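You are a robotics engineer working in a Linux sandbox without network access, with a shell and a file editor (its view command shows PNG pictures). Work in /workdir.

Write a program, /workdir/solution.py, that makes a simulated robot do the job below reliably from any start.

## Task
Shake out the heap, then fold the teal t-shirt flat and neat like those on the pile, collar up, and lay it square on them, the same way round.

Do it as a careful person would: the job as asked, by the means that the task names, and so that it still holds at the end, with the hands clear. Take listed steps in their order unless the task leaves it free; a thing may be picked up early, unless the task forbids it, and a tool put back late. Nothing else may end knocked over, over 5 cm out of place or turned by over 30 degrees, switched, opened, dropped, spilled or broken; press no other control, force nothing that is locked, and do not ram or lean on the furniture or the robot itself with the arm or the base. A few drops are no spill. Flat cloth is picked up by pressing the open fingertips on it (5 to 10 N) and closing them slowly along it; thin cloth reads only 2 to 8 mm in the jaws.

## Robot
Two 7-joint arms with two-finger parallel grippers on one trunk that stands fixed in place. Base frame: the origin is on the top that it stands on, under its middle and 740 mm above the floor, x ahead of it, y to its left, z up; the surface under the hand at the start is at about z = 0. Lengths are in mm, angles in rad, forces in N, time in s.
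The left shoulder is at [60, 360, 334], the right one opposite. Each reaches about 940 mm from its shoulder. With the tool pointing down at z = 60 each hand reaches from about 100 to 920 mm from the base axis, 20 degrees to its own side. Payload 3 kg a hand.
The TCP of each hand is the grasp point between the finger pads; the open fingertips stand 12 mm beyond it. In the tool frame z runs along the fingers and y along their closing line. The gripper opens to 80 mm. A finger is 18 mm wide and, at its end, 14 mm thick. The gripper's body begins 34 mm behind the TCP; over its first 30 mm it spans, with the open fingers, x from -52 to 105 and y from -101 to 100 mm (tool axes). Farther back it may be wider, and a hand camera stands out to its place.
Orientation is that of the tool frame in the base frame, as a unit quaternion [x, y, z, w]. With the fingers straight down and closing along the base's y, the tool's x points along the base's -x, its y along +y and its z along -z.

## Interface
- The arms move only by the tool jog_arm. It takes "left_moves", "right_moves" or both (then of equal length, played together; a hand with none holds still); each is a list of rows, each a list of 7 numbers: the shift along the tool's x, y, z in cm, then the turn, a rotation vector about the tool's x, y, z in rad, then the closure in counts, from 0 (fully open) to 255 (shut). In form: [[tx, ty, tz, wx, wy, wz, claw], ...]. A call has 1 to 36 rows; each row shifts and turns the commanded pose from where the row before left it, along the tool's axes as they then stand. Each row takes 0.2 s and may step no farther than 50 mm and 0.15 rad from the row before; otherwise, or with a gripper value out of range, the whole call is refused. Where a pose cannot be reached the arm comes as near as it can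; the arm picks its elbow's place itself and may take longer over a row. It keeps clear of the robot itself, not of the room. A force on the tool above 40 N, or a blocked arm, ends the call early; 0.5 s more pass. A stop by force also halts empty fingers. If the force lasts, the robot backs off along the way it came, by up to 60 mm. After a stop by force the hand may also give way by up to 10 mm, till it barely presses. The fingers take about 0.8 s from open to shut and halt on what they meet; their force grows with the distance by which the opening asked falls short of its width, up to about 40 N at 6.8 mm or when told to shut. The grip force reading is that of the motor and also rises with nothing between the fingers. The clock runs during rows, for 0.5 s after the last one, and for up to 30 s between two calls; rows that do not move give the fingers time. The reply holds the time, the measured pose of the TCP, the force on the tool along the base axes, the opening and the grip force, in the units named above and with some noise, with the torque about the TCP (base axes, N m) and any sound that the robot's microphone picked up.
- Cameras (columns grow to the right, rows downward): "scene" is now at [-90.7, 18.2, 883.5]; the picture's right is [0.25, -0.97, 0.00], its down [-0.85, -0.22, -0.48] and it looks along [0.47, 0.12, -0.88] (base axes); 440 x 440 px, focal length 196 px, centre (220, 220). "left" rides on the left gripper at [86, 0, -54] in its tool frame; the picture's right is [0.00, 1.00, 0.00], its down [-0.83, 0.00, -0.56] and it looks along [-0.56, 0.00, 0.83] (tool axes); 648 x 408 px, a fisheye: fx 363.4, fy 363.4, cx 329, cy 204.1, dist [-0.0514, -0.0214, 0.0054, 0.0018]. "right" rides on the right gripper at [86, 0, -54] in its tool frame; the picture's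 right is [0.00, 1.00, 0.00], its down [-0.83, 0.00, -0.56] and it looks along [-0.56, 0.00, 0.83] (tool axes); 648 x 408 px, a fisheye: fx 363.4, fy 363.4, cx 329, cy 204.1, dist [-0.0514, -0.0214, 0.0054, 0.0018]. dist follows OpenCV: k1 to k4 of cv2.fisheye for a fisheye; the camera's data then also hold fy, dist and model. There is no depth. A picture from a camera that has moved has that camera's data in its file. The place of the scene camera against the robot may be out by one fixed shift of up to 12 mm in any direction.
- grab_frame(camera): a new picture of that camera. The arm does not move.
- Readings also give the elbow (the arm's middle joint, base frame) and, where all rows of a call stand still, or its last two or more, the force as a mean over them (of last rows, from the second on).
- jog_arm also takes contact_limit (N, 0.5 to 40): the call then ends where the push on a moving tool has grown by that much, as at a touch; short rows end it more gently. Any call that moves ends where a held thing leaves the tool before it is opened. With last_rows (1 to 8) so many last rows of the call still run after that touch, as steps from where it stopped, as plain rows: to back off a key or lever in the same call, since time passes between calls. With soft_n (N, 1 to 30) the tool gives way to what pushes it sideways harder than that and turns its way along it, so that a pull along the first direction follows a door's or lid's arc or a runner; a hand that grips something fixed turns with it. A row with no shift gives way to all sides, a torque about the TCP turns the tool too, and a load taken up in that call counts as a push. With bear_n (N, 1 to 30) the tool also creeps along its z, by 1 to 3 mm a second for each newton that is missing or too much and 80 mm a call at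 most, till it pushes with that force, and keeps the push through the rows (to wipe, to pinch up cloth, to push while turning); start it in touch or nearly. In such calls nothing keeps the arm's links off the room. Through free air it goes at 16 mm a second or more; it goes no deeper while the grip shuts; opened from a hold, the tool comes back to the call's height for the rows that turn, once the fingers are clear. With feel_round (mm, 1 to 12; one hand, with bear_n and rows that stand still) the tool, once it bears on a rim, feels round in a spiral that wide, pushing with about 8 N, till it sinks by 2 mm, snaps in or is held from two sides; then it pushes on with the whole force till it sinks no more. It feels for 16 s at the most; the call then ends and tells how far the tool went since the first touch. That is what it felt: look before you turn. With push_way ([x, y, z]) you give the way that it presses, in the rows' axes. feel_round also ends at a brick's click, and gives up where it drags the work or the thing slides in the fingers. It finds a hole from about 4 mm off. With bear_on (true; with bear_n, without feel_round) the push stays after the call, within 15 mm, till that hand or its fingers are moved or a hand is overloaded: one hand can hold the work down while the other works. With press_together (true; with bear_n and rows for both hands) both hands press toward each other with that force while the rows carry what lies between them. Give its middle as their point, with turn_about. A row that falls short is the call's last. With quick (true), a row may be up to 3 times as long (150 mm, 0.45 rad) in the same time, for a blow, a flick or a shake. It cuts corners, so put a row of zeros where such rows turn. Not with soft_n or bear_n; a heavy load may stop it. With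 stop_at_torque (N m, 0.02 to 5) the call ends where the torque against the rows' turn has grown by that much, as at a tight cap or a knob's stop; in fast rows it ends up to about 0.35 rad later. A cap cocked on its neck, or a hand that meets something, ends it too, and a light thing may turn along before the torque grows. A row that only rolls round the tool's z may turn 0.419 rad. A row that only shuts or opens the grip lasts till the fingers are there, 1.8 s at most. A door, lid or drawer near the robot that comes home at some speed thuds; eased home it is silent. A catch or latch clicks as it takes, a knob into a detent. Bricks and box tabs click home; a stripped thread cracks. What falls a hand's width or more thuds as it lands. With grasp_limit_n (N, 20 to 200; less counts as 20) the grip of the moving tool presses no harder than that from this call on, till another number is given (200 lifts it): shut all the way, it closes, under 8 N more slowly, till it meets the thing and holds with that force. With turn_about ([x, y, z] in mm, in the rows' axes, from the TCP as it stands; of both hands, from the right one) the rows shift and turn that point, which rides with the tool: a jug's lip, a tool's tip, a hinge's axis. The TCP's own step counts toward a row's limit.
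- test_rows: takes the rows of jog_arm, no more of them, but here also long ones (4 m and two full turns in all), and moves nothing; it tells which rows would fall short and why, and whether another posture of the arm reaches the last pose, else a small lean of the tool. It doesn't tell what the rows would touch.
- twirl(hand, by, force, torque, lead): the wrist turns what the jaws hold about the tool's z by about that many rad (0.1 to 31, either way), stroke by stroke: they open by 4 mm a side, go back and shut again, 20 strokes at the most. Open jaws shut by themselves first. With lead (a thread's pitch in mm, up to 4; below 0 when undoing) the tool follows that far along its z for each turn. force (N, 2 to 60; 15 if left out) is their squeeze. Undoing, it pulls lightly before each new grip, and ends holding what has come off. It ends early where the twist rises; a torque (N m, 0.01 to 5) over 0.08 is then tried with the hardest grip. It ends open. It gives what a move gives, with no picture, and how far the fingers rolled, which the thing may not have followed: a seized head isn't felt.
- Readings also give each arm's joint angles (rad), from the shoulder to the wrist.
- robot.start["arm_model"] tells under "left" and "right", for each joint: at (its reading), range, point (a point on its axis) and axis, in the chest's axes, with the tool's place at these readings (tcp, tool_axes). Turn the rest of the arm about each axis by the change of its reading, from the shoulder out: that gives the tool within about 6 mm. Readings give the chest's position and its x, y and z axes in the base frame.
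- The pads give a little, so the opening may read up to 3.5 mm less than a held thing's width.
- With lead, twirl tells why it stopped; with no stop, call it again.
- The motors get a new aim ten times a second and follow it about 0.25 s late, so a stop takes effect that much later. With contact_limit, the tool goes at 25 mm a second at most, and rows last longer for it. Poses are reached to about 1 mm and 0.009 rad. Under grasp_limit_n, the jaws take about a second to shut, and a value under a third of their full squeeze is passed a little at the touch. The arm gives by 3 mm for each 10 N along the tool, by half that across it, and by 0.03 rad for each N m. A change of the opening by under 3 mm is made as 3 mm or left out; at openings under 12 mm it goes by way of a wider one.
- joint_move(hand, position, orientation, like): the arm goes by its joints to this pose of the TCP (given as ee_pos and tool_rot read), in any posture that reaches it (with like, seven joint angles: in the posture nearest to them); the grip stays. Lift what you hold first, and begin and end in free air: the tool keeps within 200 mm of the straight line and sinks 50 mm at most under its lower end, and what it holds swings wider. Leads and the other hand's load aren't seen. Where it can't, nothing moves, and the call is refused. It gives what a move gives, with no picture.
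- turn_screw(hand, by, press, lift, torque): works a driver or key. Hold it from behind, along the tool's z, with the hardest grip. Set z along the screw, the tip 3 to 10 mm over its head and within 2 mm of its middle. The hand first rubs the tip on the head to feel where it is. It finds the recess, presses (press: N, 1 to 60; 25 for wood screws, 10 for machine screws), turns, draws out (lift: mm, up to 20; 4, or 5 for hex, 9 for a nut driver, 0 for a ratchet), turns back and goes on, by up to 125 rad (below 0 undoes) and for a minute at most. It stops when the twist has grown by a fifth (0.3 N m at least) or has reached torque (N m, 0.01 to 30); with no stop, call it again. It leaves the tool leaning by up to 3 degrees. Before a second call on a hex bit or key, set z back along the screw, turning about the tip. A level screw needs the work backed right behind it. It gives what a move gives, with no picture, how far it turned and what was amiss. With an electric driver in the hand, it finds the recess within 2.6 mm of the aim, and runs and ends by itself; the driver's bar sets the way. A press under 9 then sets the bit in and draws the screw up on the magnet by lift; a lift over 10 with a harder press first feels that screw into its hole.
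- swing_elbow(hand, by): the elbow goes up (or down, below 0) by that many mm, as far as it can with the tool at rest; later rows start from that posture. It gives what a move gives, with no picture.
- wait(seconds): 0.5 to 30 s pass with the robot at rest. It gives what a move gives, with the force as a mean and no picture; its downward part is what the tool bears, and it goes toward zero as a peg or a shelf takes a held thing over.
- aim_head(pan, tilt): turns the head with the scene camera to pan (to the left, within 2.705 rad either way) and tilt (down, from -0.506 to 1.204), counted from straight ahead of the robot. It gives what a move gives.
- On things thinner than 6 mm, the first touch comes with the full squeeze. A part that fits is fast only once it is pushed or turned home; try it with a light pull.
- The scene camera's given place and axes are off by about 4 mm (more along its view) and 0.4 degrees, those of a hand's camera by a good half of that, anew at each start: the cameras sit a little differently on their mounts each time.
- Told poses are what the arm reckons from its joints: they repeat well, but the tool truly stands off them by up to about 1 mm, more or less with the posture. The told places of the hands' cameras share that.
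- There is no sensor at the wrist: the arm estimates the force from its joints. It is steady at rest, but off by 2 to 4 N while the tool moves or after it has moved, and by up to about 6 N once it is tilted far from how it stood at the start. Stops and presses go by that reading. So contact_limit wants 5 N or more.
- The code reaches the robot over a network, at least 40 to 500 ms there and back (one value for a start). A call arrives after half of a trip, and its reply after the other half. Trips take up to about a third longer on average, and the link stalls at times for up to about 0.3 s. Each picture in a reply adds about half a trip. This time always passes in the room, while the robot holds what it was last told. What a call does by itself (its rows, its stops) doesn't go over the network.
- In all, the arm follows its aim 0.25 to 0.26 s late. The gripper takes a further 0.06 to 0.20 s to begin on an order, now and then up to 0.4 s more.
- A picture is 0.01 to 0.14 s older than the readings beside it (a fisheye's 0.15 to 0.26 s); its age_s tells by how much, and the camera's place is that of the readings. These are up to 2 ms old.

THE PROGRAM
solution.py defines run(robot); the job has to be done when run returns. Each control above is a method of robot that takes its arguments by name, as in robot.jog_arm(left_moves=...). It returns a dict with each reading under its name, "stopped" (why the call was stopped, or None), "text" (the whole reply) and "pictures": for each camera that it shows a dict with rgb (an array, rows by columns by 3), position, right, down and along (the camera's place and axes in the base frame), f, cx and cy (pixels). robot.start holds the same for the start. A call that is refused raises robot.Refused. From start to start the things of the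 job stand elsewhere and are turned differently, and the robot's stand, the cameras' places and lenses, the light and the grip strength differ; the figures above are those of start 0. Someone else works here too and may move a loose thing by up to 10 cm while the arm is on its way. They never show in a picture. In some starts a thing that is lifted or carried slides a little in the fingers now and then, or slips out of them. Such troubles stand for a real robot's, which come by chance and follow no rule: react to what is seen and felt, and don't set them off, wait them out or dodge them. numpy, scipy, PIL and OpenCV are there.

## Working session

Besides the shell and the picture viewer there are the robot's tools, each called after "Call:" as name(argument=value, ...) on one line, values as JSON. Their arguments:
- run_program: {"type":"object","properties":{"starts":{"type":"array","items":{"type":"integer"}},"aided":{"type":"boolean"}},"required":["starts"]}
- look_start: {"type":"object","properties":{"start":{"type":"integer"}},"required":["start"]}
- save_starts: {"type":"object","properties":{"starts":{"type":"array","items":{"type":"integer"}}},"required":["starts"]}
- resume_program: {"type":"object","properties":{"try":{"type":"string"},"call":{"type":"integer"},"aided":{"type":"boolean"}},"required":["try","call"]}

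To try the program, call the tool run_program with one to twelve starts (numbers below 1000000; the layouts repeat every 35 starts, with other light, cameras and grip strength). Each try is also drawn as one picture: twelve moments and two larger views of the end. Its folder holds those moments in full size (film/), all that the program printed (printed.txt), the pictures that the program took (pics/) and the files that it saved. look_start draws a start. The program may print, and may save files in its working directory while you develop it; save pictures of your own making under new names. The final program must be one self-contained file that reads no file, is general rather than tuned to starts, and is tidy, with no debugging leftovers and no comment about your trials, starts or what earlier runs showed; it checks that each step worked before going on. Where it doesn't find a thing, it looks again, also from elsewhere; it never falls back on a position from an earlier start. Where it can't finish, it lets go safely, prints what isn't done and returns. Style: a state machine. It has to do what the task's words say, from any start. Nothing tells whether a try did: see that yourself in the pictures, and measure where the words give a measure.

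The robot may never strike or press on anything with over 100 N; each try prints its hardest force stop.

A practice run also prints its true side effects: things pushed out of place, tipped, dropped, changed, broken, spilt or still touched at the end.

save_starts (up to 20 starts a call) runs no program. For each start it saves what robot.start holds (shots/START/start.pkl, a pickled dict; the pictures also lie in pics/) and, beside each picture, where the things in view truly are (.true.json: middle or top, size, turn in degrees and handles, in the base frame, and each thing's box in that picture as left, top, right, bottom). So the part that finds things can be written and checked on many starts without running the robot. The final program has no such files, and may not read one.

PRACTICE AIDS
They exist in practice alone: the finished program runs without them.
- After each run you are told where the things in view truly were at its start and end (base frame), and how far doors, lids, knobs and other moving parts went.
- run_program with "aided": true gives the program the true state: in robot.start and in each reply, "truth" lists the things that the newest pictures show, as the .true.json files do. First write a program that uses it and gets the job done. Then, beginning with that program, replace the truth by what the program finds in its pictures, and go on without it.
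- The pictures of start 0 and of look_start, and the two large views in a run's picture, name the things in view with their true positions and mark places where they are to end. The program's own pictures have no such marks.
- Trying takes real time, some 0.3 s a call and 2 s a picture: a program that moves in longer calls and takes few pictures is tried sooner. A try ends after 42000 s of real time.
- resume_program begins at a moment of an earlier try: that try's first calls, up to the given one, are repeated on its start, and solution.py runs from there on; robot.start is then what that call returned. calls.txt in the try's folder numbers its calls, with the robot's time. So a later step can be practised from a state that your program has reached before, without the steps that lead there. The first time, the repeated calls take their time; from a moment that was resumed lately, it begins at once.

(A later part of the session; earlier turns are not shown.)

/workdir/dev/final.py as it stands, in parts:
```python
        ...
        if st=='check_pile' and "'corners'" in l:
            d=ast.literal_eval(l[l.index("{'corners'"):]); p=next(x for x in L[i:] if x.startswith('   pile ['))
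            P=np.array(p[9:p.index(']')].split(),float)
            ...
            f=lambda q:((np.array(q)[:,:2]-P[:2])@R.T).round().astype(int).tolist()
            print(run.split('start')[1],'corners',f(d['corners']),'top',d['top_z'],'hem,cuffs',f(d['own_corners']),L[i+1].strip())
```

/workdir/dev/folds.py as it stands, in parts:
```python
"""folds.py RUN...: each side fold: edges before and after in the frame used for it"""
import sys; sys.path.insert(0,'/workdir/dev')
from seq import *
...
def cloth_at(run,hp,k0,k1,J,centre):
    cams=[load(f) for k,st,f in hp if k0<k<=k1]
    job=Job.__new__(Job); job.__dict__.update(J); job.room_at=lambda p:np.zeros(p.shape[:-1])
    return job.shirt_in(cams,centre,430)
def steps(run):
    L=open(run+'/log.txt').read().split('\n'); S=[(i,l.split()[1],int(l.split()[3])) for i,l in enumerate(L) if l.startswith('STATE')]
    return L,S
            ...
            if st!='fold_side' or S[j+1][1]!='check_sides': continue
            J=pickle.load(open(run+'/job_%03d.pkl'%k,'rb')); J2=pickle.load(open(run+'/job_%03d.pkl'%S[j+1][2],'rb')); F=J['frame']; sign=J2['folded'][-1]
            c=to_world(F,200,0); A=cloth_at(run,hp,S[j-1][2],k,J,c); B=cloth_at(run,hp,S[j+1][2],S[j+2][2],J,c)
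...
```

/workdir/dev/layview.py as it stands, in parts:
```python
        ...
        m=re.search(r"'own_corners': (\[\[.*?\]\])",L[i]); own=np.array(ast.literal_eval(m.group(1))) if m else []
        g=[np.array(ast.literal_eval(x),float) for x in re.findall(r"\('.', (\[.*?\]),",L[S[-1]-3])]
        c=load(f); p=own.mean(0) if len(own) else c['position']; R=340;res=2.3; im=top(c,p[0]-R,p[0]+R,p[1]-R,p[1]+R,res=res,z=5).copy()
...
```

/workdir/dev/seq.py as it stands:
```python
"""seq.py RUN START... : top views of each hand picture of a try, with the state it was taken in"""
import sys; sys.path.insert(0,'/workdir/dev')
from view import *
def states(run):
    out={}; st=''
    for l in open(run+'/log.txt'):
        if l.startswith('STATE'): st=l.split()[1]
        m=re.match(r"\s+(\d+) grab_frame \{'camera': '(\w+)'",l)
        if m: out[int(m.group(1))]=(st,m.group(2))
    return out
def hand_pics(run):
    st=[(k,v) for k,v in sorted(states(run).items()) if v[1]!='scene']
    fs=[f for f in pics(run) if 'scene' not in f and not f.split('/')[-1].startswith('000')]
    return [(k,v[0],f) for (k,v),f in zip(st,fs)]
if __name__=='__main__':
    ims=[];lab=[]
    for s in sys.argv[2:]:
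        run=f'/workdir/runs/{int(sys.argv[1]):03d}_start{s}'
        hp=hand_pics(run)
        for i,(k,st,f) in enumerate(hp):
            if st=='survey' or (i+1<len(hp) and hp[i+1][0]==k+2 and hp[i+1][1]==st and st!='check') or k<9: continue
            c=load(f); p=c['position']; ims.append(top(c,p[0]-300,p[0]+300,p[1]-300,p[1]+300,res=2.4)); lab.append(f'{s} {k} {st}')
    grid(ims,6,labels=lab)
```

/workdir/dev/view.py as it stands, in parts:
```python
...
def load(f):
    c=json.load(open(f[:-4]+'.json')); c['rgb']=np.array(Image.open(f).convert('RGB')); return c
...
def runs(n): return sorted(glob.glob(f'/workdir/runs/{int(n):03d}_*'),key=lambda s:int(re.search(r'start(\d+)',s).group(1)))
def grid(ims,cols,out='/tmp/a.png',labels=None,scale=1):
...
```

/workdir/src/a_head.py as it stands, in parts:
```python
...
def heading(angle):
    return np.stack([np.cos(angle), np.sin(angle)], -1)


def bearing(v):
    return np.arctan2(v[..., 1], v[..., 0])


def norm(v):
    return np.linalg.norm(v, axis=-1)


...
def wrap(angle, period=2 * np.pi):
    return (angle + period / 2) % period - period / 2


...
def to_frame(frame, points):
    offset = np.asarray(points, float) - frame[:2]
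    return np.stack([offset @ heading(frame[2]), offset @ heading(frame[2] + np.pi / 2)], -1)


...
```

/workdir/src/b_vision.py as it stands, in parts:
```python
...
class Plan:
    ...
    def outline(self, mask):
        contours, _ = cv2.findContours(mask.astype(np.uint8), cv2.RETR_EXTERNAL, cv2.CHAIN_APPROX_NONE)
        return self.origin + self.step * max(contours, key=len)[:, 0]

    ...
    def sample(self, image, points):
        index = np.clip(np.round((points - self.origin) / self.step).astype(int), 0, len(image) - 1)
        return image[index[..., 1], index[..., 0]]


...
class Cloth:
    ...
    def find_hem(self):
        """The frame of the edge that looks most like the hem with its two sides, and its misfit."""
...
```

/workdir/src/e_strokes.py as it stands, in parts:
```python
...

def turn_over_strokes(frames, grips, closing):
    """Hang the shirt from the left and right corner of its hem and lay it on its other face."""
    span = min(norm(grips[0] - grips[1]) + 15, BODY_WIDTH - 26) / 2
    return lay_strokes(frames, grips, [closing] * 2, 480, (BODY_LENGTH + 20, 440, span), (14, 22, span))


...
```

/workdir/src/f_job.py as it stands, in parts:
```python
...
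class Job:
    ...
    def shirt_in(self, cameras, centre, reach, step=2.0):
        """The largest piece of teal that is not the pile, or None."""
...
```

View /tmp/a.png

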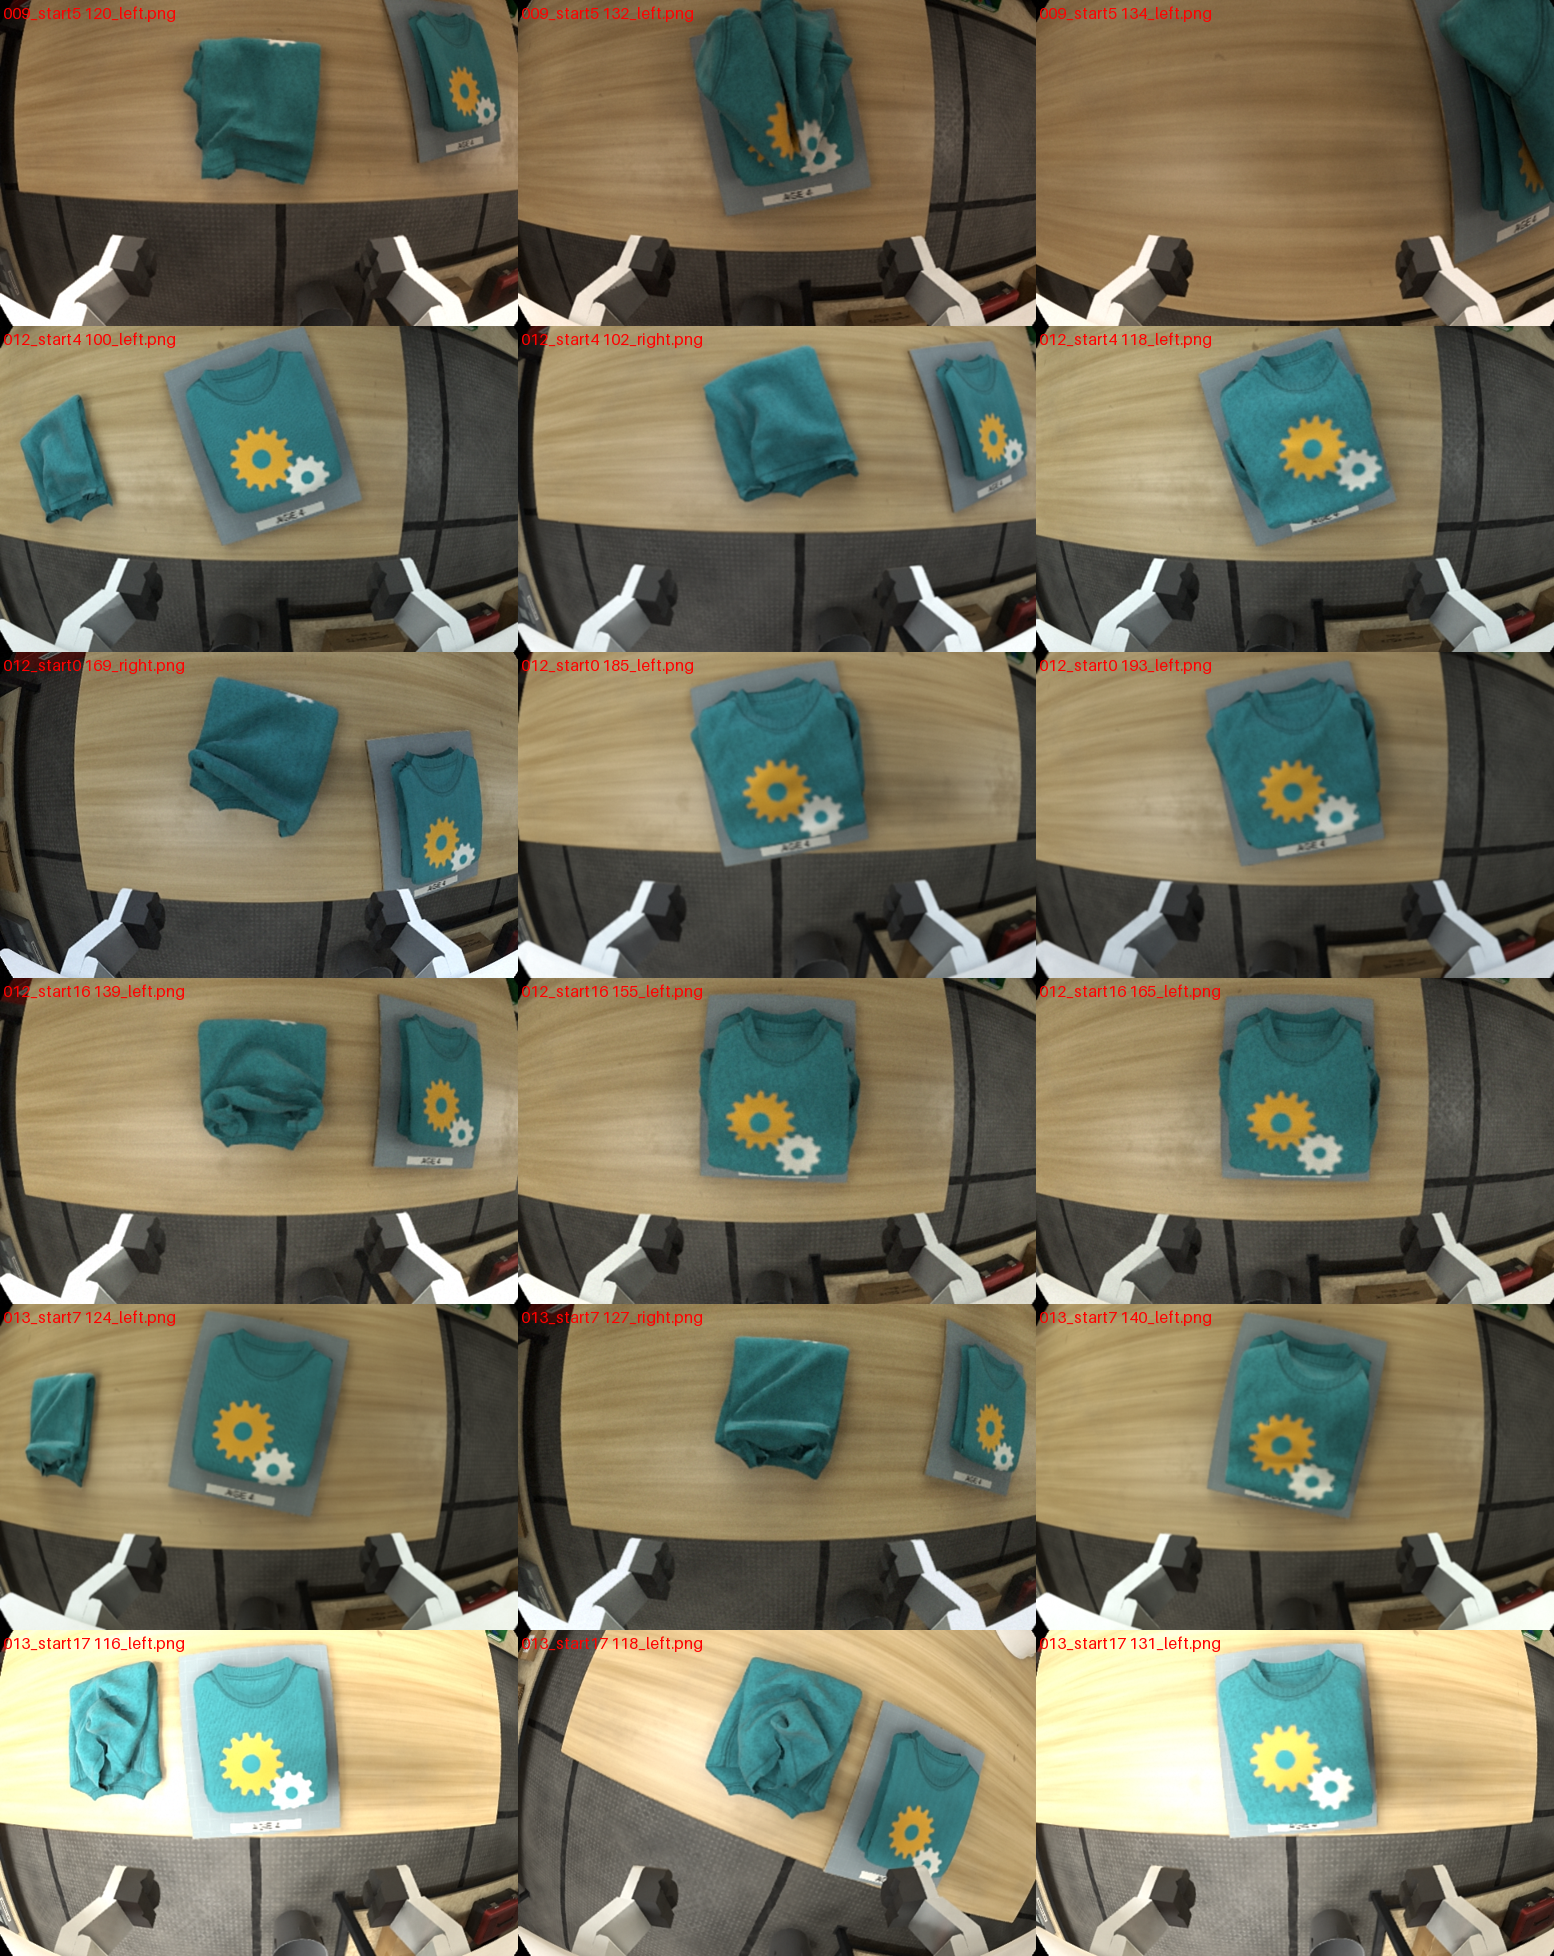

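```bash
cd /workdir; for d in runs/012_* runs/013_*; do awk -v d=$d '/^STATE/{st=$2; n=0} (st=="carry"||st=="fold_half") && /hold/ && /left/ && /right/{h=$0} (st=="carry"||st=="fold_half") && / jog /{n++; if(n==2 && $0 ~ /\(.l.*\(.r/){print substr(d,6), st, h; print "      ", $0}}' $d/log.txt; done | sed -E "s/array|real [0-9]+|, \[-?[0-9]+, -?[0-9]+, -?[0-9]+\], 'q'//g; s/ +/ /g" | cut -c1-230
```

```text
012_start0 fold_half hold [30.52] {'left': ([219.8 , 60.82, 24. , -2.28, -0.35, 0. ]), 'right': ([200.55, -89.03, 24. , 1.26, 0. , -0. ])}
 113 jog 3 t 335.4 ('l', [222, 63, 33], 41.6, [0.7, 0.3, 0.4, 2.7, 1.5, 0.2, -2.6]) ('r', [201, -89, 33], 41.8, [0.9, 0.2, 0.0, 2.9, -0.7, 0.0, 0.4]) 
012_start0 carry hold [-11.93] {'left': ([411.51, 3.88, 30. , -1.85, 0. , 0. ]), 'right': ([ 367.6 , -149.83, 30. , 1.29, -0.35, -0. ])}
 137 jog 3 t 401.0 ('l', [412, 4, 39], 43.9, [0.6, 0.5, 0.1, 2.4, -0.2, 0.3, -0.9]) ('r', [367, -153, 38], 43.9, [0.3, 0.3, 0.3, 2.6, 2.0, 0.1, -2.6]) 
012_start12 fold_half hold [21.38] {'left': ([222.67, 91.53, 24. , -2.02, 0. , 0. ]), 'right': ([159.37, -33.14, 24. , 0.72, -0.17, -0. ])}
 177 jog 3 t 530.5 ('l', [223, 91, 33], 41.8, [1.2, 0.2, -0.0, 2.9, 0.6, 0.0, -1.5]) ('r', [158, -33, 33], 41.8, [-1.3, -0.3, 2.6, 2.9, -0.3, -0.2, 0.9]) 
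012_start14 fold_half hold [35.03] {'left': ([257.69, 85.05, 24. , -1.54, -0.17, 0. ]), 'right': ([247.52, -61.57, 24. , 1.6 , -0.17, -0. ])}
 67 jog 3 t 201.8 stopped in row 3 (left hand): the arm was blocked (arm near the other arm); the commanded pose is now the measured one ('l', [259, 85, 55], 42.0, [0.3, 0.2, 0.7, 2.9, 0.4, -0.1, -1.0]) ('r', [248, -61, 54], 42.0,
012_start14 fold_half hold [35.15] {'left': ([257.62, 88.15, 24. , -1.55, -0.17, 0. ]), 'right': ([247.58, -58.32, 24. , 1.6 , -0.17, -0. ])}
 76 jog 3 t 226.1 stopped in row 3 (right hand): the arm was blocked; the commanded pose is now the measured one ('l', [259, 91, 59], 42.0, [0.2, 0.2, 0.8, 2.9, 0.8, -0.1, -1.3]) ('r', [246, -60, 60], 42.0, [0.6, 0.2, 0.5, 2.8, 1.
012_start14 fold_half hold [35.11] {'left': ([258.61, 88.22, 24. , -1.55, -0.17, 0. ]), 'right': ([248.53, -58.23, 24. , 1.59, -0.17, -0. ])}
 85 jog 3 t 246.9 stopped in row 3 (left hand): the arm was blocked (arm near the other arm); the commanded pose is now the measured one ('l', [259, 89, 83], 42.0, [0.2, 0.1, 0.8, 2.9, 0.9, 0.0, -1.3]) ('r', [248, -59, 82], 42.0, 
012_start15 fold_half hold [6.69] {'left': ([253.98, 162.44, 24. , -1.75, 0. , 0. ]), 'right': ([209.94, 24.23, 24. , 1.39, -0.17, -0. ])}
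 64 jog 3 t 197.7 ('l', [254, 163, 49], 41.6, [-1.3, -0.2, 2.5, 3.0, 1.2, 0.1, -1.8]) ('r', [210, 23, 32], 41.8, [1.0, 0.4, 0.1, 2.7, -0.2, -0.1, -0.1]) {'left hand out of reach, approached as far as the arm can': 'row 3 (row 3: t
012_start15 fold_half hold [10.37] {'left': ([254.62, 157.92, 24. , -1.75, 0. , 0. ]), 'right': ([211.86, 21.83, 24. , 1.39, -0.17, -0. ])}
 71 jog 3 t 217.4 ('l', [255, 158, 49], 41.6, [-1.3, -0.2, 2.4, 2.9, 1.1, 0.1, -1.7]) ('r', [212, 20, 32], 42.0, [1.1, 0.4, 0.0, 2.7, -0.3, -0.1, 0.0]) {'left hand out of reach, approached as far as the arm can': 'row 3 (row 3: th
012_start15 fold_half hold [9.78] {'left': ([255.35, 159.46, 24. , -1.76, 0. , 0. ]), 'right': ([210.6 , 21.43, 24. , 1.38, -0.17, -0. ])}
 80 jog 3 t 240.2 ('l', [256, 158, 49], 41.6, [-1.4, -0.2, 2.5, 2.9, 1.1, 0.1, -1.8]) ('r', [211, 21, 32], 42.0, [1.1, 0.4, -0.0, 2.7, -0.6, -0.1, 0.3]) {'left hand out of reach, approached as far as the arm can': 'row 3 (row 3: t
012_start16 fold_half hold [35.12] {'left': ([240.53, 97.92, 24. , -1.62, 0. , 0. ]), 'right': ([232.53, -40.22, 24. , 1.53, -0.35, -0. ])}
 88 jog 3 t 283.9 ('l', [241, 97, 34], 41.6, [0.9, 0.2, 0.0, 2.9, -0.2, 0.0, -0.5]) ('r', [232, -44, 32], 42.0, [2.4, 0.6, -1.0, 2.7, 2.1, 0.6, -2.1]) 
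012_start16 carry hold [34.62] {'left': ([426.12, 97.94, 30. , -1.63, 0. , 0. ]), 'right': ([417.57, -59.35, 30. , 1.52, -0.35, -0. ])}
 111 jog 3 t 353.1 ('l', [425, 98, 39], 60.0, [0.2, 0.4, 0.3, 2.5, -0.5, 0.3, -0.7]) ('r', [417, -61, 38], 59.6, [0.3, 0.5, 0.5, 2.5, 1.1, 0.0, -2.0]) 
012_start17 fold_half hold [37.05] {'left': ([279.58, 118.71, 24. , -1.87, 0. , 0. ]), 'right': ([248.11, -43.58, 24. , 1.27, -0.17, -0. ])}
 154 jog 3 t 433.9 ('l', [280, 119, 34], 42.2, [0.8, 0.2, -0.0, 2.9, -0.0, 0.0, -1.0]) ('r', [247, -45, 33], 41.8, [0.6, 0.4, 0.7, 2.7, 1.3, -0.2, -1.4]) 
012_start3 fold_half hold [35.14] {'left': ([242.37, 68.81, 24. , -1.58, -0.17, 0. ]), 'right': ([246.37, -83.23, 24. , 1.57, -0.17, -0. ])}
 69 jog 3 t 196.4 ('l', [243, 70, 33], 41.9, [0.4, 0.3, 0.6, 2.9, 0.5, -0.2, -1.1]) ('r', [246, -84, 32], 41.9, [1.1, 0.3, 0.1, 2.7, 1.8, 0.0, -2.2]) 
012_start3 carry hold [32.48] {'left': ([456.42, 63.01, 30. , -1.56, -0.17, 0. ]), 'right': ([458.43, -91.9 , 30. , 1.58, -0.35, -0. ])}
 82 jog 3 t 228.3 ('l', [455, 65, 39], 43.8, [0.2, 0.5, 0.4, 2.4, -0.1, 0.2, -1.0]) ('r', [458, -94, 39], 43.5, [1.2, 0.5, -0.6, 2.4, 1.4, 0.5, -2.2]) 
012_start4 fold_half hold [27.65] {'left': ([ 255.44, -233.41, 24. , -1.19, -0.35, 0. ]), 'right': ([ 324.8 , -347.8 , 24. , 2.35, -0.35, -0. ])}
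 68 jog 3 t 218.9 ('l', [254, -230, 32], 41.9, [1.1, 0.7, 0.1, 2.1, -0.8, 0.1, 0.7]) ('r', [327, -350, 33], 41.9, [0.7, 0.2, -0.6, 2.9, 0.9, 0.5, -3.1]) 
012_start4 carry hold [32.6] {'left': ([ 439.95, -146.35, 30. , -1.24, -0.17, 0. ]), 'right': ([ 486.19, -282.78, 30. , 1.9 , -0.35, -0. ])}
 80 jog 3 t 246.9 ('l', [438, -145, 39], 59.9, [0.6, 0.7, 0.3, 2.0, -0.4, 0.4, -0.1]) ('r', [487, -286, 39], 59.9, [0.2, 0.4, -0.1, 2.5, 0.8, 0.5, -2.5]) 
013_start10 fold_half hold [-3.61] {'left': ([ 249.74, -261.05, 19. , -0.82, -0.35, 0. ]), 'right': ([ 322.81, -320.19, 19. , 2.73, -0.35, 0. ])}
 64 jog 3 t 200.3 ('l', [247, -259, 35], 42.0, [1.8, 0.8, -0.5, 2.0, 0.6, 0.2, 0.1]) ('r', [325, -320, 26], 42.0, [0.7, 0.2, -0.5, 2.8, 0.7, 0.5, -3.2]) {'left hand out of reach, approached as far as the arm can': "row 3 (row 3: t
013_start10 carry hold [24.8] {'left': ([ 372.53, -131.91, 23. , -0.76, -0.35, 0. ]), 'right': ([ 459.77, -214.05, 23. , 2.39, -0.35, 0. ])}
 77 jog 3 t 236.7 ('l', [371, -130, 29], 59.8, [1.1, 0.6, -0.2, 2.2, -0.4, -0.1, 0.7]) ('r', [462, -215, 30], 59.8, [0.2, 0.4, 0.0, 2.5, 0.6, 0.6, -2.6]) 
013_start12 carry hold [-12.43] {'left': ([ 327.66, -168.74, 23. , 0.45, -0.35, 0. ]), 'right': ([ 452.73, -108.32, 23. , 0.45, 0.4 , 0. ])}
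 101 jog 3 t 295.8 ('l', [325, -170, 30], 60.1, [1.3, 0.7, -0.1, 2.0, -0.5, 0.6, 2.1]) ('r', [456, -107, 30], 60.1, [0.1, 0.6, 0.5, 2.2, -0.3, 0.9, 0.3]) 
013_start14 fold_half hold [10.92] {'left': ([228.89, 70.57, 19. , -1.47, -0.17, 0. ]), 'right': ([202.9 , -49.51, 19. , 1.67, -0.17, 0. ])}
 63 jog 3 t 212.0 ('l', [230, 71, 44], 42.0, [0.5, 0.3, 0.6, 3.0, 0.3, -0.2, -0.8]) ('r', [203, -50, 25], 41.6, [0.4, 0.5, 0.8, 2.8, 1.1, -0.3, -1.6]) {'left hand out of reach, approached as far as the arm can': 'row 3 (row 3: the
013_start14 fold_half hold [7.68] {'left': ([229.89, 72.58, 19. , -1.47, 0. , 0. ]), 'right': ([205.88, -47.3 , 19. , 2.07, -0.35, 0. ])}
 72 jog 3 t 239.2 ('l', [230, 73, 64], 41.6, [0.6, 0.1, 0.3, 2.9, -0.2, 0.1, -0.3]) ('r', [206, -50, 53], 42.0, [-0.0, 0.5, 1.2, 2.8, 1.3, -0.1, -2.3]) {'left hand out of reach, approached as far as the arm can': 'row 2 (row 2: th
013_start14 fold_half hold [5.29] {'left': ([227.89, 71.58, 19. , -1.87, -0.17, 0. ]), 'right': ([205.88, -46.28, 19. , 1.27, -0.17, 0. ])}
 81 jog 3 t 264.5 ('l', [228, 72, 25], 42.0, [0.3, 0.4, 0.8, 2.8, 1.1, -0.2, -1.9]) ('r', [206, -48, 25], 42.0, [1.0, 0.3, 0.1, 2.9, 0.0, -0.3, -0.2]) 
013_start14 carry hold [25.5] {'left': ([405.62, 105.64, 23. , -1.52, -0.17, 0. ]), 'right': ([412.47, -34.12, 23. , 1.62, -0.35, 0. ])}
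 111 jog 3 t 345.7 ('l', [406, 106, 29], 60.0, [0.3, 0.4, 0.3, 2.6, 0.4, 0.0, -1.3]) ('r', [413, -37, 29], 59.7, [0.4, 0.5, 0.4, 2.4, 1.2, 0.1, -2.0]) 
013_start15 carry hold [5.44] {'left': ([415.29, 71.75, 23. , -1.92, 0. , 0. ]), 'right': ([370.78, -50.03, 23. , 1.22, -0.35, 0. ])}
 87 jog 3 t 279.6 ('l', [416, 71, 48], 59.6, [0.1, 0.4, 0.5, 2.5, -0.6, 0.3, -0.8]) ('r', [370, -53, 30], 59.6, [0.1, 0.6, 0.7, 2.7, 0.6, -0.3, -1.1]) {'left hand out of reach, approached as far as the arm can': 'row 3 (row 3: the
013_start15 carry hold [-4.38] {'left': ([413.31, 73.31, 23. , 1.2 , 0.4 , 0. ]), 'right': ([367.71, -44.99, 23. , 1.2 , -0.17, 0. ])}
 97 jog 3 t 302.8 ('l', [415, 76, 30], 59.6, [0.0, 0.5, 0.6, 2.5, 0.7, 0.2, 1.0]) ('r', [368, -46, 29], 59.6, [0.5, 0.4, 0.2, 2.6, -0.2, -0.0, -0.3]) 
013_start17 carry hold [24.64] {'left': ([446.11, 28.91, 23. , -1.5 , -0.17, 0. ]), 'right': ([ 456.21, -112.2 , 23. , 1.64, -0.35, 0. ])}
 93 jog 3 t 288.5 ('l', [446, 30, 29], 59.7, [0.5, 0.5, 0.2, 2.4, 0.2, 0.2, -1.1]) ('r', [456, -114, 29], 59.7, [0.7, 0.4, -0.1, 2.4, 1.3, 0.4, -2.3]) 
013_start5 carry hold [14.07] {'left': ([428.69, 35.03, 23. , -1.42, 0. , 0. ]), 'right': ([448.74, -99.27, 23. , 1.72, -0.35, 0. ])}
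 161 jog 3 t 516.4 ('l', [428, 35, 28], 59.9, [0.4, 0.5, 0.2, 2.4, -0.3, 0.3, -0.5]) ('r', [449, -101, 30], 60.1, [0.5, 0.4, 0.1, 2.4, 1.2, 0.3, -2.2]) 
013_start7 fold_half hold [14.39] {'left': ([240.73, 64.64, 19. , -1.75, -0.17, 0. ]), 'right': ([226.75, -51.29, 19. , 1.39, -0.17, 0. ])}
 61 jog 3 t 180.8 stopped in row 2 (left hand): the arm was blocked (arm near the other arm); the commanded pose is now the measured one ('l', [242, 64, 96], 41.5, [0.5, -0.0, 0.7, 2.9, 0.8, 0.1, -1.4]) ('r', [228, -50, 97], 42.0,
013_start7 fold_half hold [12.26] {'left': ([238.8 , 63.05, 19. , -2.15, -0.35, 0. ]), 'right': ([224.79, -53.02, 19. , 1.39, 0. , 0. ])}
 70 jog 3 t 202.6 ('l', [241, 65, 26], 41.5, [0.0, 0.5, 1.0, 2.8, 1.0, -0.1, -2.3]) ('r', [225, -53, 24], 42.0, [0.9, 0.3, 0.1, 2.8, -0.6, 0.0, 0.1]) 
013_start7 carry hold [16.88] {'left': ([423.59, 36.64, 23. , -1.78, -0.35, 0. ]), 'right': ([395.67, -97.11, 23. , 1.37, -0.17, 0. ])}
 102 jog 3 t 286.8 ('l', [424, 40, 30], 59.4, [0.7, 0.5, 0.1, 2.4, 1.2, 0.3, -2.1]) ('r', [397, -99, 30], 60.0, [0.3, 0.4, 0.3, 2.7, -0.0, -0.0, -0.8]) 
```

```bash
cd /workdir; cat > dev/spreads.py <<'E'
"""collect every look after a spread / failed turn-over with truth into /tmp/spreads.pkl"""
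import sys; sys.path.insert(0,'/workdir/dev')
from folds import *
D=[]
for n in sys.argv[1:]:
    for run in runs(n):
        L,S=steps(run); hp=hand_pics(run)
        for j,(i,st,k) in enumerate(S):
            if st!='assess' or j==0 or S[j-1][1] not in ('spread','regrip','turn_over','lay_flat'): continue
            i1,k1=(S[j+1][0],S[j+1][2]) if j+1<len(S) else (len(L),9999)
            G=[l for l in L[i:i1] if 'own_corners' in l]
            if not G: continue
            own=np.array(ast.literal_eval(G[-1][G[-1].index("{'corners'"):])['own_corners'])
            J=pickle.load(open(run+'/job_%03d.pkl'%k,'rb'))
            if J.get('pile') is None: continue
            C=cloth_at(run,hp,k,k1,J,own.mean(0)[:2])
            jog=[l for l in L[S[j-1][0]:i] if ' jog ' in l]
            g=np.array([ast.literal_eval(x) for x in re.findall(r"\('.', (\[.*?\]),",jog[-2])],float)
            if C is None or len(g)!=2: continue
            D.append(dict(name=run.split('/')[-1].replace('_start',':')[1:]+':%d'%k,prev=S[j-1][1],next=S[j+1][1] if j+1<len(S) else '',own=own,grips=g[:,:2],cams=[f for kk,_,f in hp if k<kk<=k1],J={'pile':J['pile']},centre=own.mean(0)[:2],misfit=C.find_hem()[1]))
pickle.dump(D,open('/tmp/spreads.pkl','wb')); print(len(D),sum(d['misfit']>8 for d in D))
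E
python3 dev/spreads.py 11 12 13; cat > dev/spreadshow.py <<'E'
import sys; sys.path.insert(0,'/workdir/dev')
from folds import *
def cloth_of(d):
    job=Job.__new__(Job); job.__dict__.update(d['J']); job.room_at=lambda p:np.zeros(p.shape[:-1])
    return job.shirt_in([load(f) for f in d['cams']],d['centre'],430)
def show(d,C,marks=(),R=310,res=2.8):
    c=C.middle; c=(C.outline.min(0)+C.outline.max(0))/2
    t=np.arange(R,-R,-res); P=np.stack(np.meshgrid(t,t,indexing='ij'),-1)+c
    im=np.clip(C.plan.sample(C.plan.rgb,P),0,255).astype(np.uint8).copy()
    px=lambda q:(int((c[1]+R-q[1])/res),int((c[0]+R-q[0])/res))
    for q in d['grips']: cv2.circle(im,px(q),5,(255,0,0),1)
    for n,q in enumerate(d['own']): cv2.circle(im,px(q),3,(255,255,0) if n<2 else (255,255,255),-1)
    for q,col in marks: cv2.drawMarker(im,px(q),col,cv2.MARKER_CROSS,12,2)
    return im
if __name__=='__main__':
    D=[d for d in pickle.load(open('/tmp/spreads.pkl','rb')) if d['misfit']>8]
    grid([show(d,cloth_of(d)) for d in D],8,labels=[d['name']+' '+d['prev'][:3] for d in D])
E
python3 dev/spreadshow.py
```

```text
120 52
```

View /tmp/a.png

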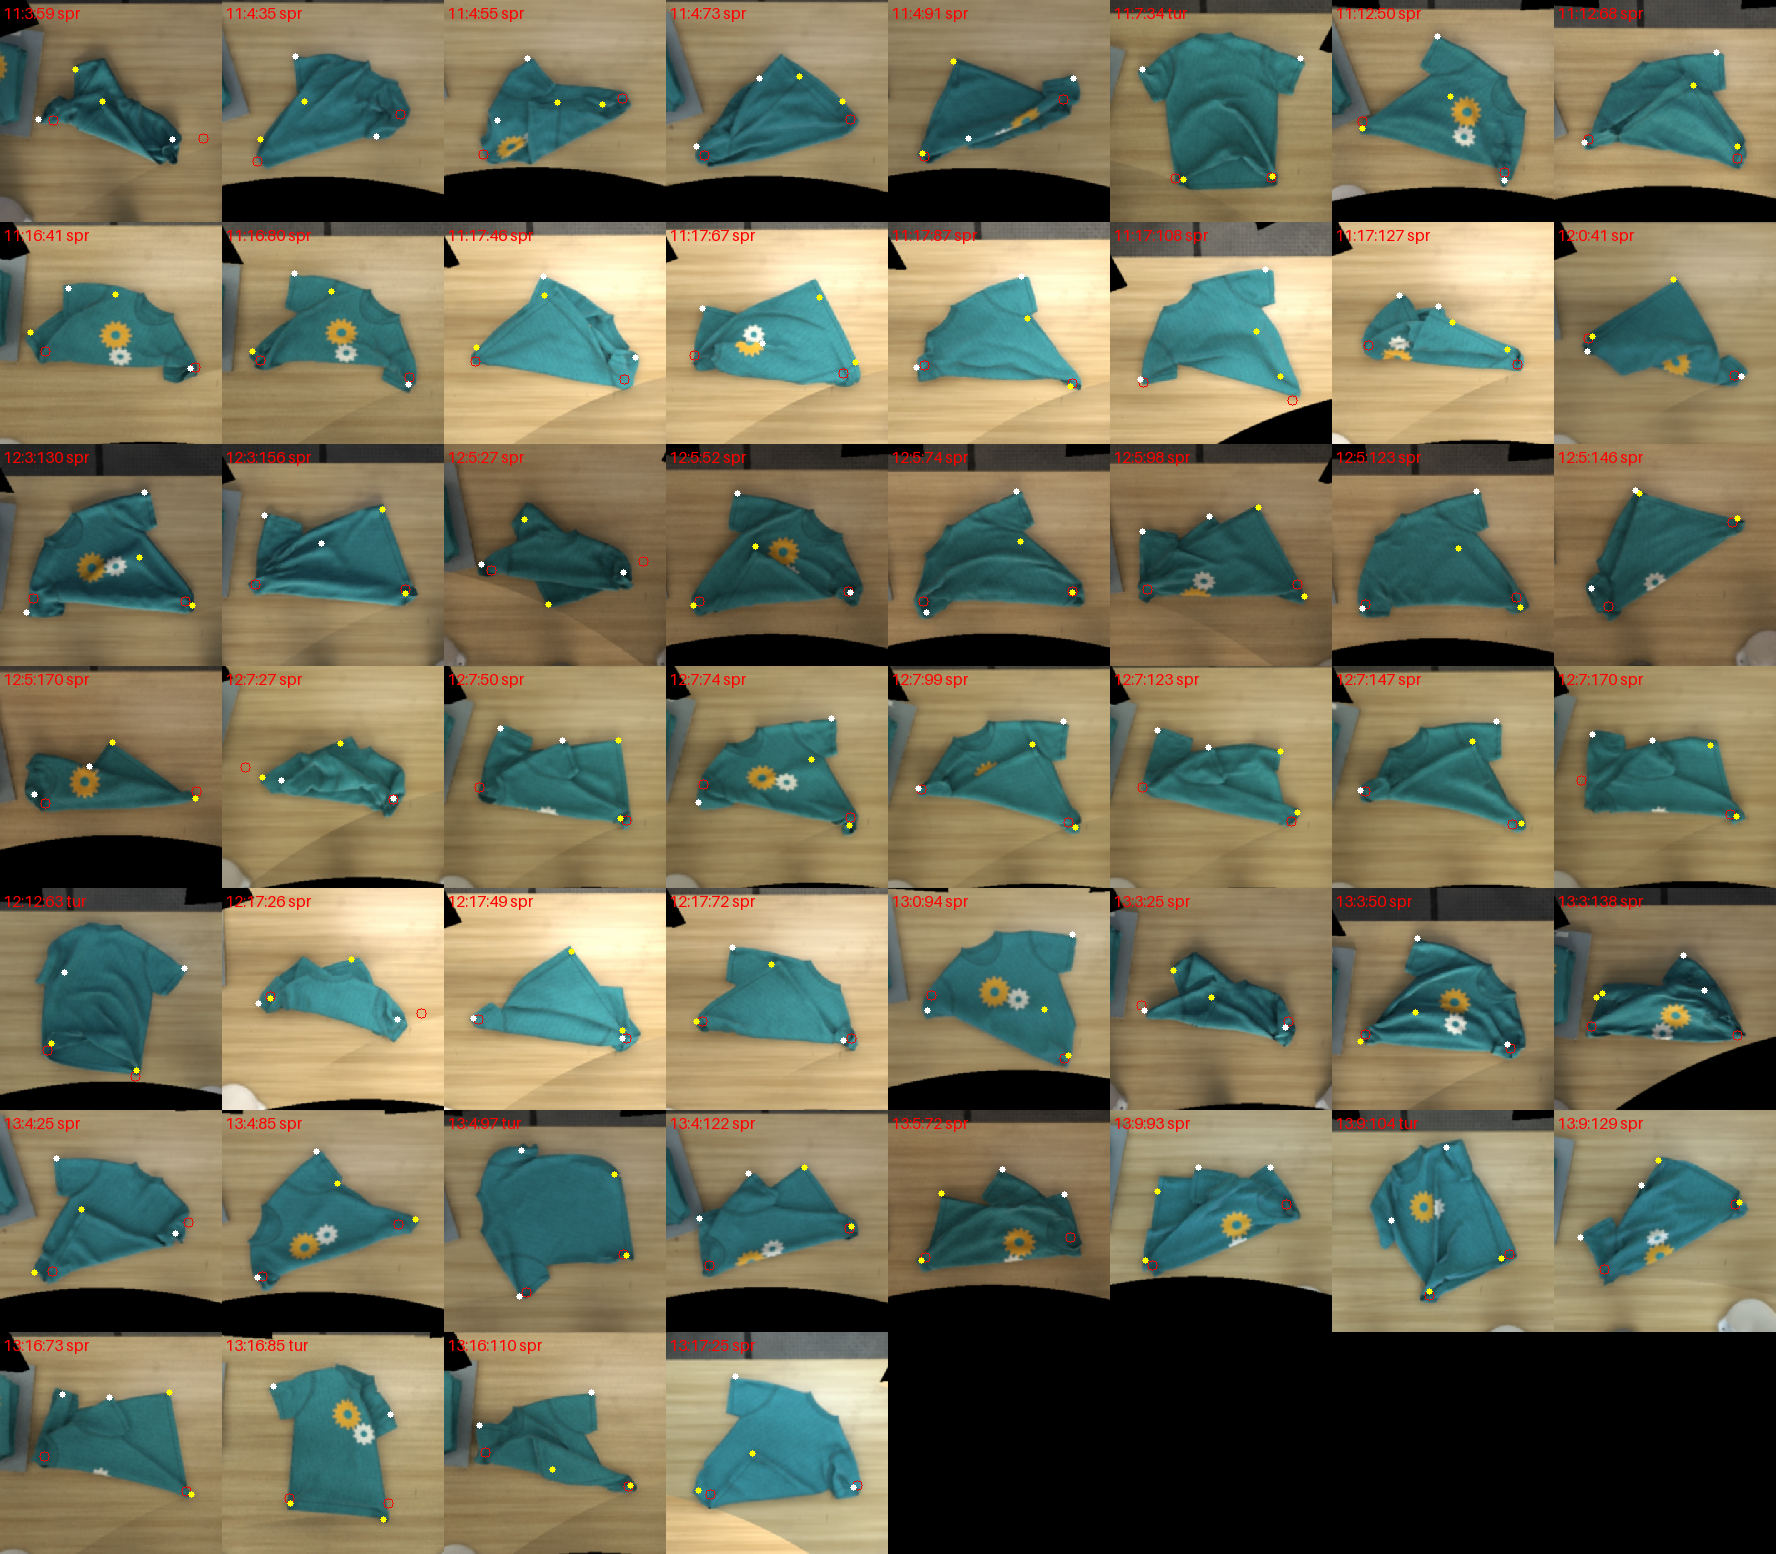

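```bash
cd /workdir; cat > /tmp/t2.py <<'E'
import sys; sys.path.insert(0,'/workdir/dev')
from spreadshow import *
D=[d for d in pickle.load(open('/tmp/spreads.pkl','rb')) if d['misfit']>8 and d['prev']=='spread']
def cuff2(C,tip,eps=6):
    P=cv2.approxPolyDP(C.outline.astype(np.float32),eps,True)[:,0]
    turn=wrap(bearing(P-np.roll(P,1,0))-bearing(np.roll(P,-1,0)-P))
    d=norm(P-tip); m=abs(d-92)<22
    return turn[m].max() if m.any() else -9
def cuff3(C,tip,size):
    disc=C.plan.disc(size); filled=cv2.filter2D(C.mask.astype(np.float32),-1,disc/disc.sum())
    return C.plan.sample(filled,C.outline[abs(norm(C.outline-tip)-92)<20]).min()
rows=[]
for d in D:
    C=cloth_of(d); g=d['grips']; a=bearing(g[1]-g[0])-np.pi/2
    if (C.middle-g.mean(0))@heading(a)>0: a+=np.pi
    F=np.r_[g.mean(0)-330*heading(a),a]; al,ac=to_frame(F,C.outline).T
    tip,way=C.tip(-al); ds=norm(d['own'][:,:2]-tip)
    lab='cuff' if ds[2:].min()<45 and ds[:2].min()>25 else 'hem' if ds[:2].min()<60 and ds[2:].min()>25 else '?'
    rows.append((lab,d['name'],al.min().round(),round(cuff2(C,tip),2),[round(float(cuff3(C,tip,s)),2) for s in (24,36,60)],ds.round()))
for r in sorted(rows): print(*r)
E
python3 /tmp/t2.py
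```

```text
? 11:16:80 76.0 -9 [0.47, 0.42, 0.37] [273.  69. 405.  53.]
? 11:3:59 142.0 1.27 [0.4, 0.36, 0.34] [120.  84. 248. 297.]
? 11:4:73 108.0 -0.22 [0.5, 0.5, 0.5] [ 80. 218.  87. 347.]
? 12:5:146 105.0 0.2 [0.5, 0.5, 0.49] [293.  11. 302.   4.]
? 13:3:25 166.0 1.3 [0.36, 0.34, 0.32] [136.  78. 215. 330.]
cuff 11:12:50 34.0 1.23 [0.36, 0.34, 0.32] [336. 166. 438.  13.]
cuff 11:12:68 45.0 1.24 [0.37, 0.35, 0.32] [263. 117. 456.  12.]
cuff 11:17:108 -25.0 1.26 [0.36, 0.33, 0.31] [300. 175. 470.   7.]
cuff 11:17:127 180.0 1.33 [0.43, 0.39, 0.36] [326. 153.  13. 100.]
cuff 11:17:46 72.0 0.17 [0.5, 0.49, 0.49] [274.  52. 339.   4.]
cuff 11:17:87 50.0 0.93 [0.36, 0.35, 0.39] [329. 116. 399.  16.]
cuff 11:4:35 87.0 0.44 [0.49, 0.48, 0.47] [127. 251.   4. 314.]
cuff 11:4:55 130.0 -0.74 [0.5, 0.49, 0.47] [144. 239.   7. 193.]
cuff 12:17:72 112.0 1.06 [0.37, 0.35, 0.33] [ 93. 244.  30. 382.]
cuff 12:3:130 29.0 1.19 [0.37, 0.35, 0.33] [180. 338.  12. 478.]
cuff 12:5:123 34.0 1.34 [0.33, 0.32, 0.3] [348. 159. 444.  12.]
cuff 12:5:52 38.0 1.33 [0.37, 0.35, 0.33] [330. 156. 423.  10.]
cuff 12:5:74 42.0 1.09 [0.38, 0.35, 0.33] [319. 139. 422.   4.]
cuff 12:7:147 63.0 1.06 [0.37, 0.35, 0.33] [ 87. 287.   7. 427.]
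cuff 12:7:74 74.0 1.13 [0.36, 0.34, 0.32] [127. 301.   5. 444.]
cuff 12:7:99 63.0 1.35 [0.36, 0.33, 0.32] [104. 294.   6. 444.]
cuff 13:0:94 12.0 1.06 [0.41, 0.39, 0.37] [219. 333.   6. 454.]
cuff 13:16:110 102.0 1.07 [0.39, 0.36, 0.35] [239. 277.   5. 327.]
cuff 13:17:25 10.0 1.2 [0.34, 0.32, 0.3] [217. 326.  10. 458.]
cuff 13:3:138 119.0 0.29 [0.4, 0.45, 0.47] [267. 246. 113.   3.]
cuff 13:3:50 49.0 1.26 [0.37, 0.35, 0.32] [331. 207. 383.   9.]
cuff 13:4:122 112.0 -9 [0.5, 0.5, 0.49] [145. 311.  12. 195.]
cuff 13:4:25 37.0 1.1 [0.33, 0.32, 0.31] [157. 324.   3. 393.]
cuff 13:4:85 60.0 0.62 [0.4, 0.39, 0.42] [102. 328.  10. 394.]
cuff 13:5:72 119.0 1.23 [0.37, 0.34, 0.38] [332. 175. 193.   8.]
hem 11:16:41 126.0 1.5 [0.38, 0.35, 0.32] [237.  53. 347.  88.]
hem 11:17:67 77.0 -9 [0.5, 0.49, 0.5] [260.  54. 324. 229.]
hem 11:4:91 114.0 -9 [0.5, 0.5, 0.5] [ 10. 280. 225. 331.]
hem 12:0:41 111.0 -9 [0.49, 0.49, 0.49] [  8. 283. 317. 325.]
hem 12:17:26 196.0 -0.51 [0.5, 0.49, 0.48] [ 20. 272. 308. 203.]
hem 12:17:49 96.0 -9 [0.5, 0.5, 0.5] [ 15. 277. 296. 336.]
hem 12:3:156 96.0 0.18 [0.49, 0.49, 0.49] [ 13. 257. 202. 331.]
hem 12:5:170 177.0 2.78 [0.15, 0.14, 0.16] [287.   8. 254.  85.]
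hem 12:5:27 148.0 -1.3 [0.43, 0.42, 0.39] [290.  47. 213. 333.]
hem 12:5:98 107.0 -1.14 [0.49, 0.49, 0.5] [288.  10. 323. 130.]
hem 12:7:123 141.0 -0.48 [0.48, 0.49, 0.49] [ 44. 205. 160. 305.]
hem 12:7:170 138.0 0.33 [0.5, 0.5, 0.49] [ 19. 221. 179. 347.]
hem 12:7:27 185.0 -9 [0.5, 0.5, 0.5] [ 34. 274. 229. 207.]
hem 12:7:50 114.0 -9 [0.5, 0.49, 0.5] [  3. 221. 155. 329.]
hem 13:16:73 76.0 -9 [0.5, 0.49, 0.49] [  6. 289. 165. 296.]
hem 13:9:129 120.0 0.32 [0.46, 0.46, 0.47] [252.  10. 317.  96.]
hem 13:9:93 112.0 0.88 [0.41, 0.38, 0.37] [238.  42. 310. 110.]
```

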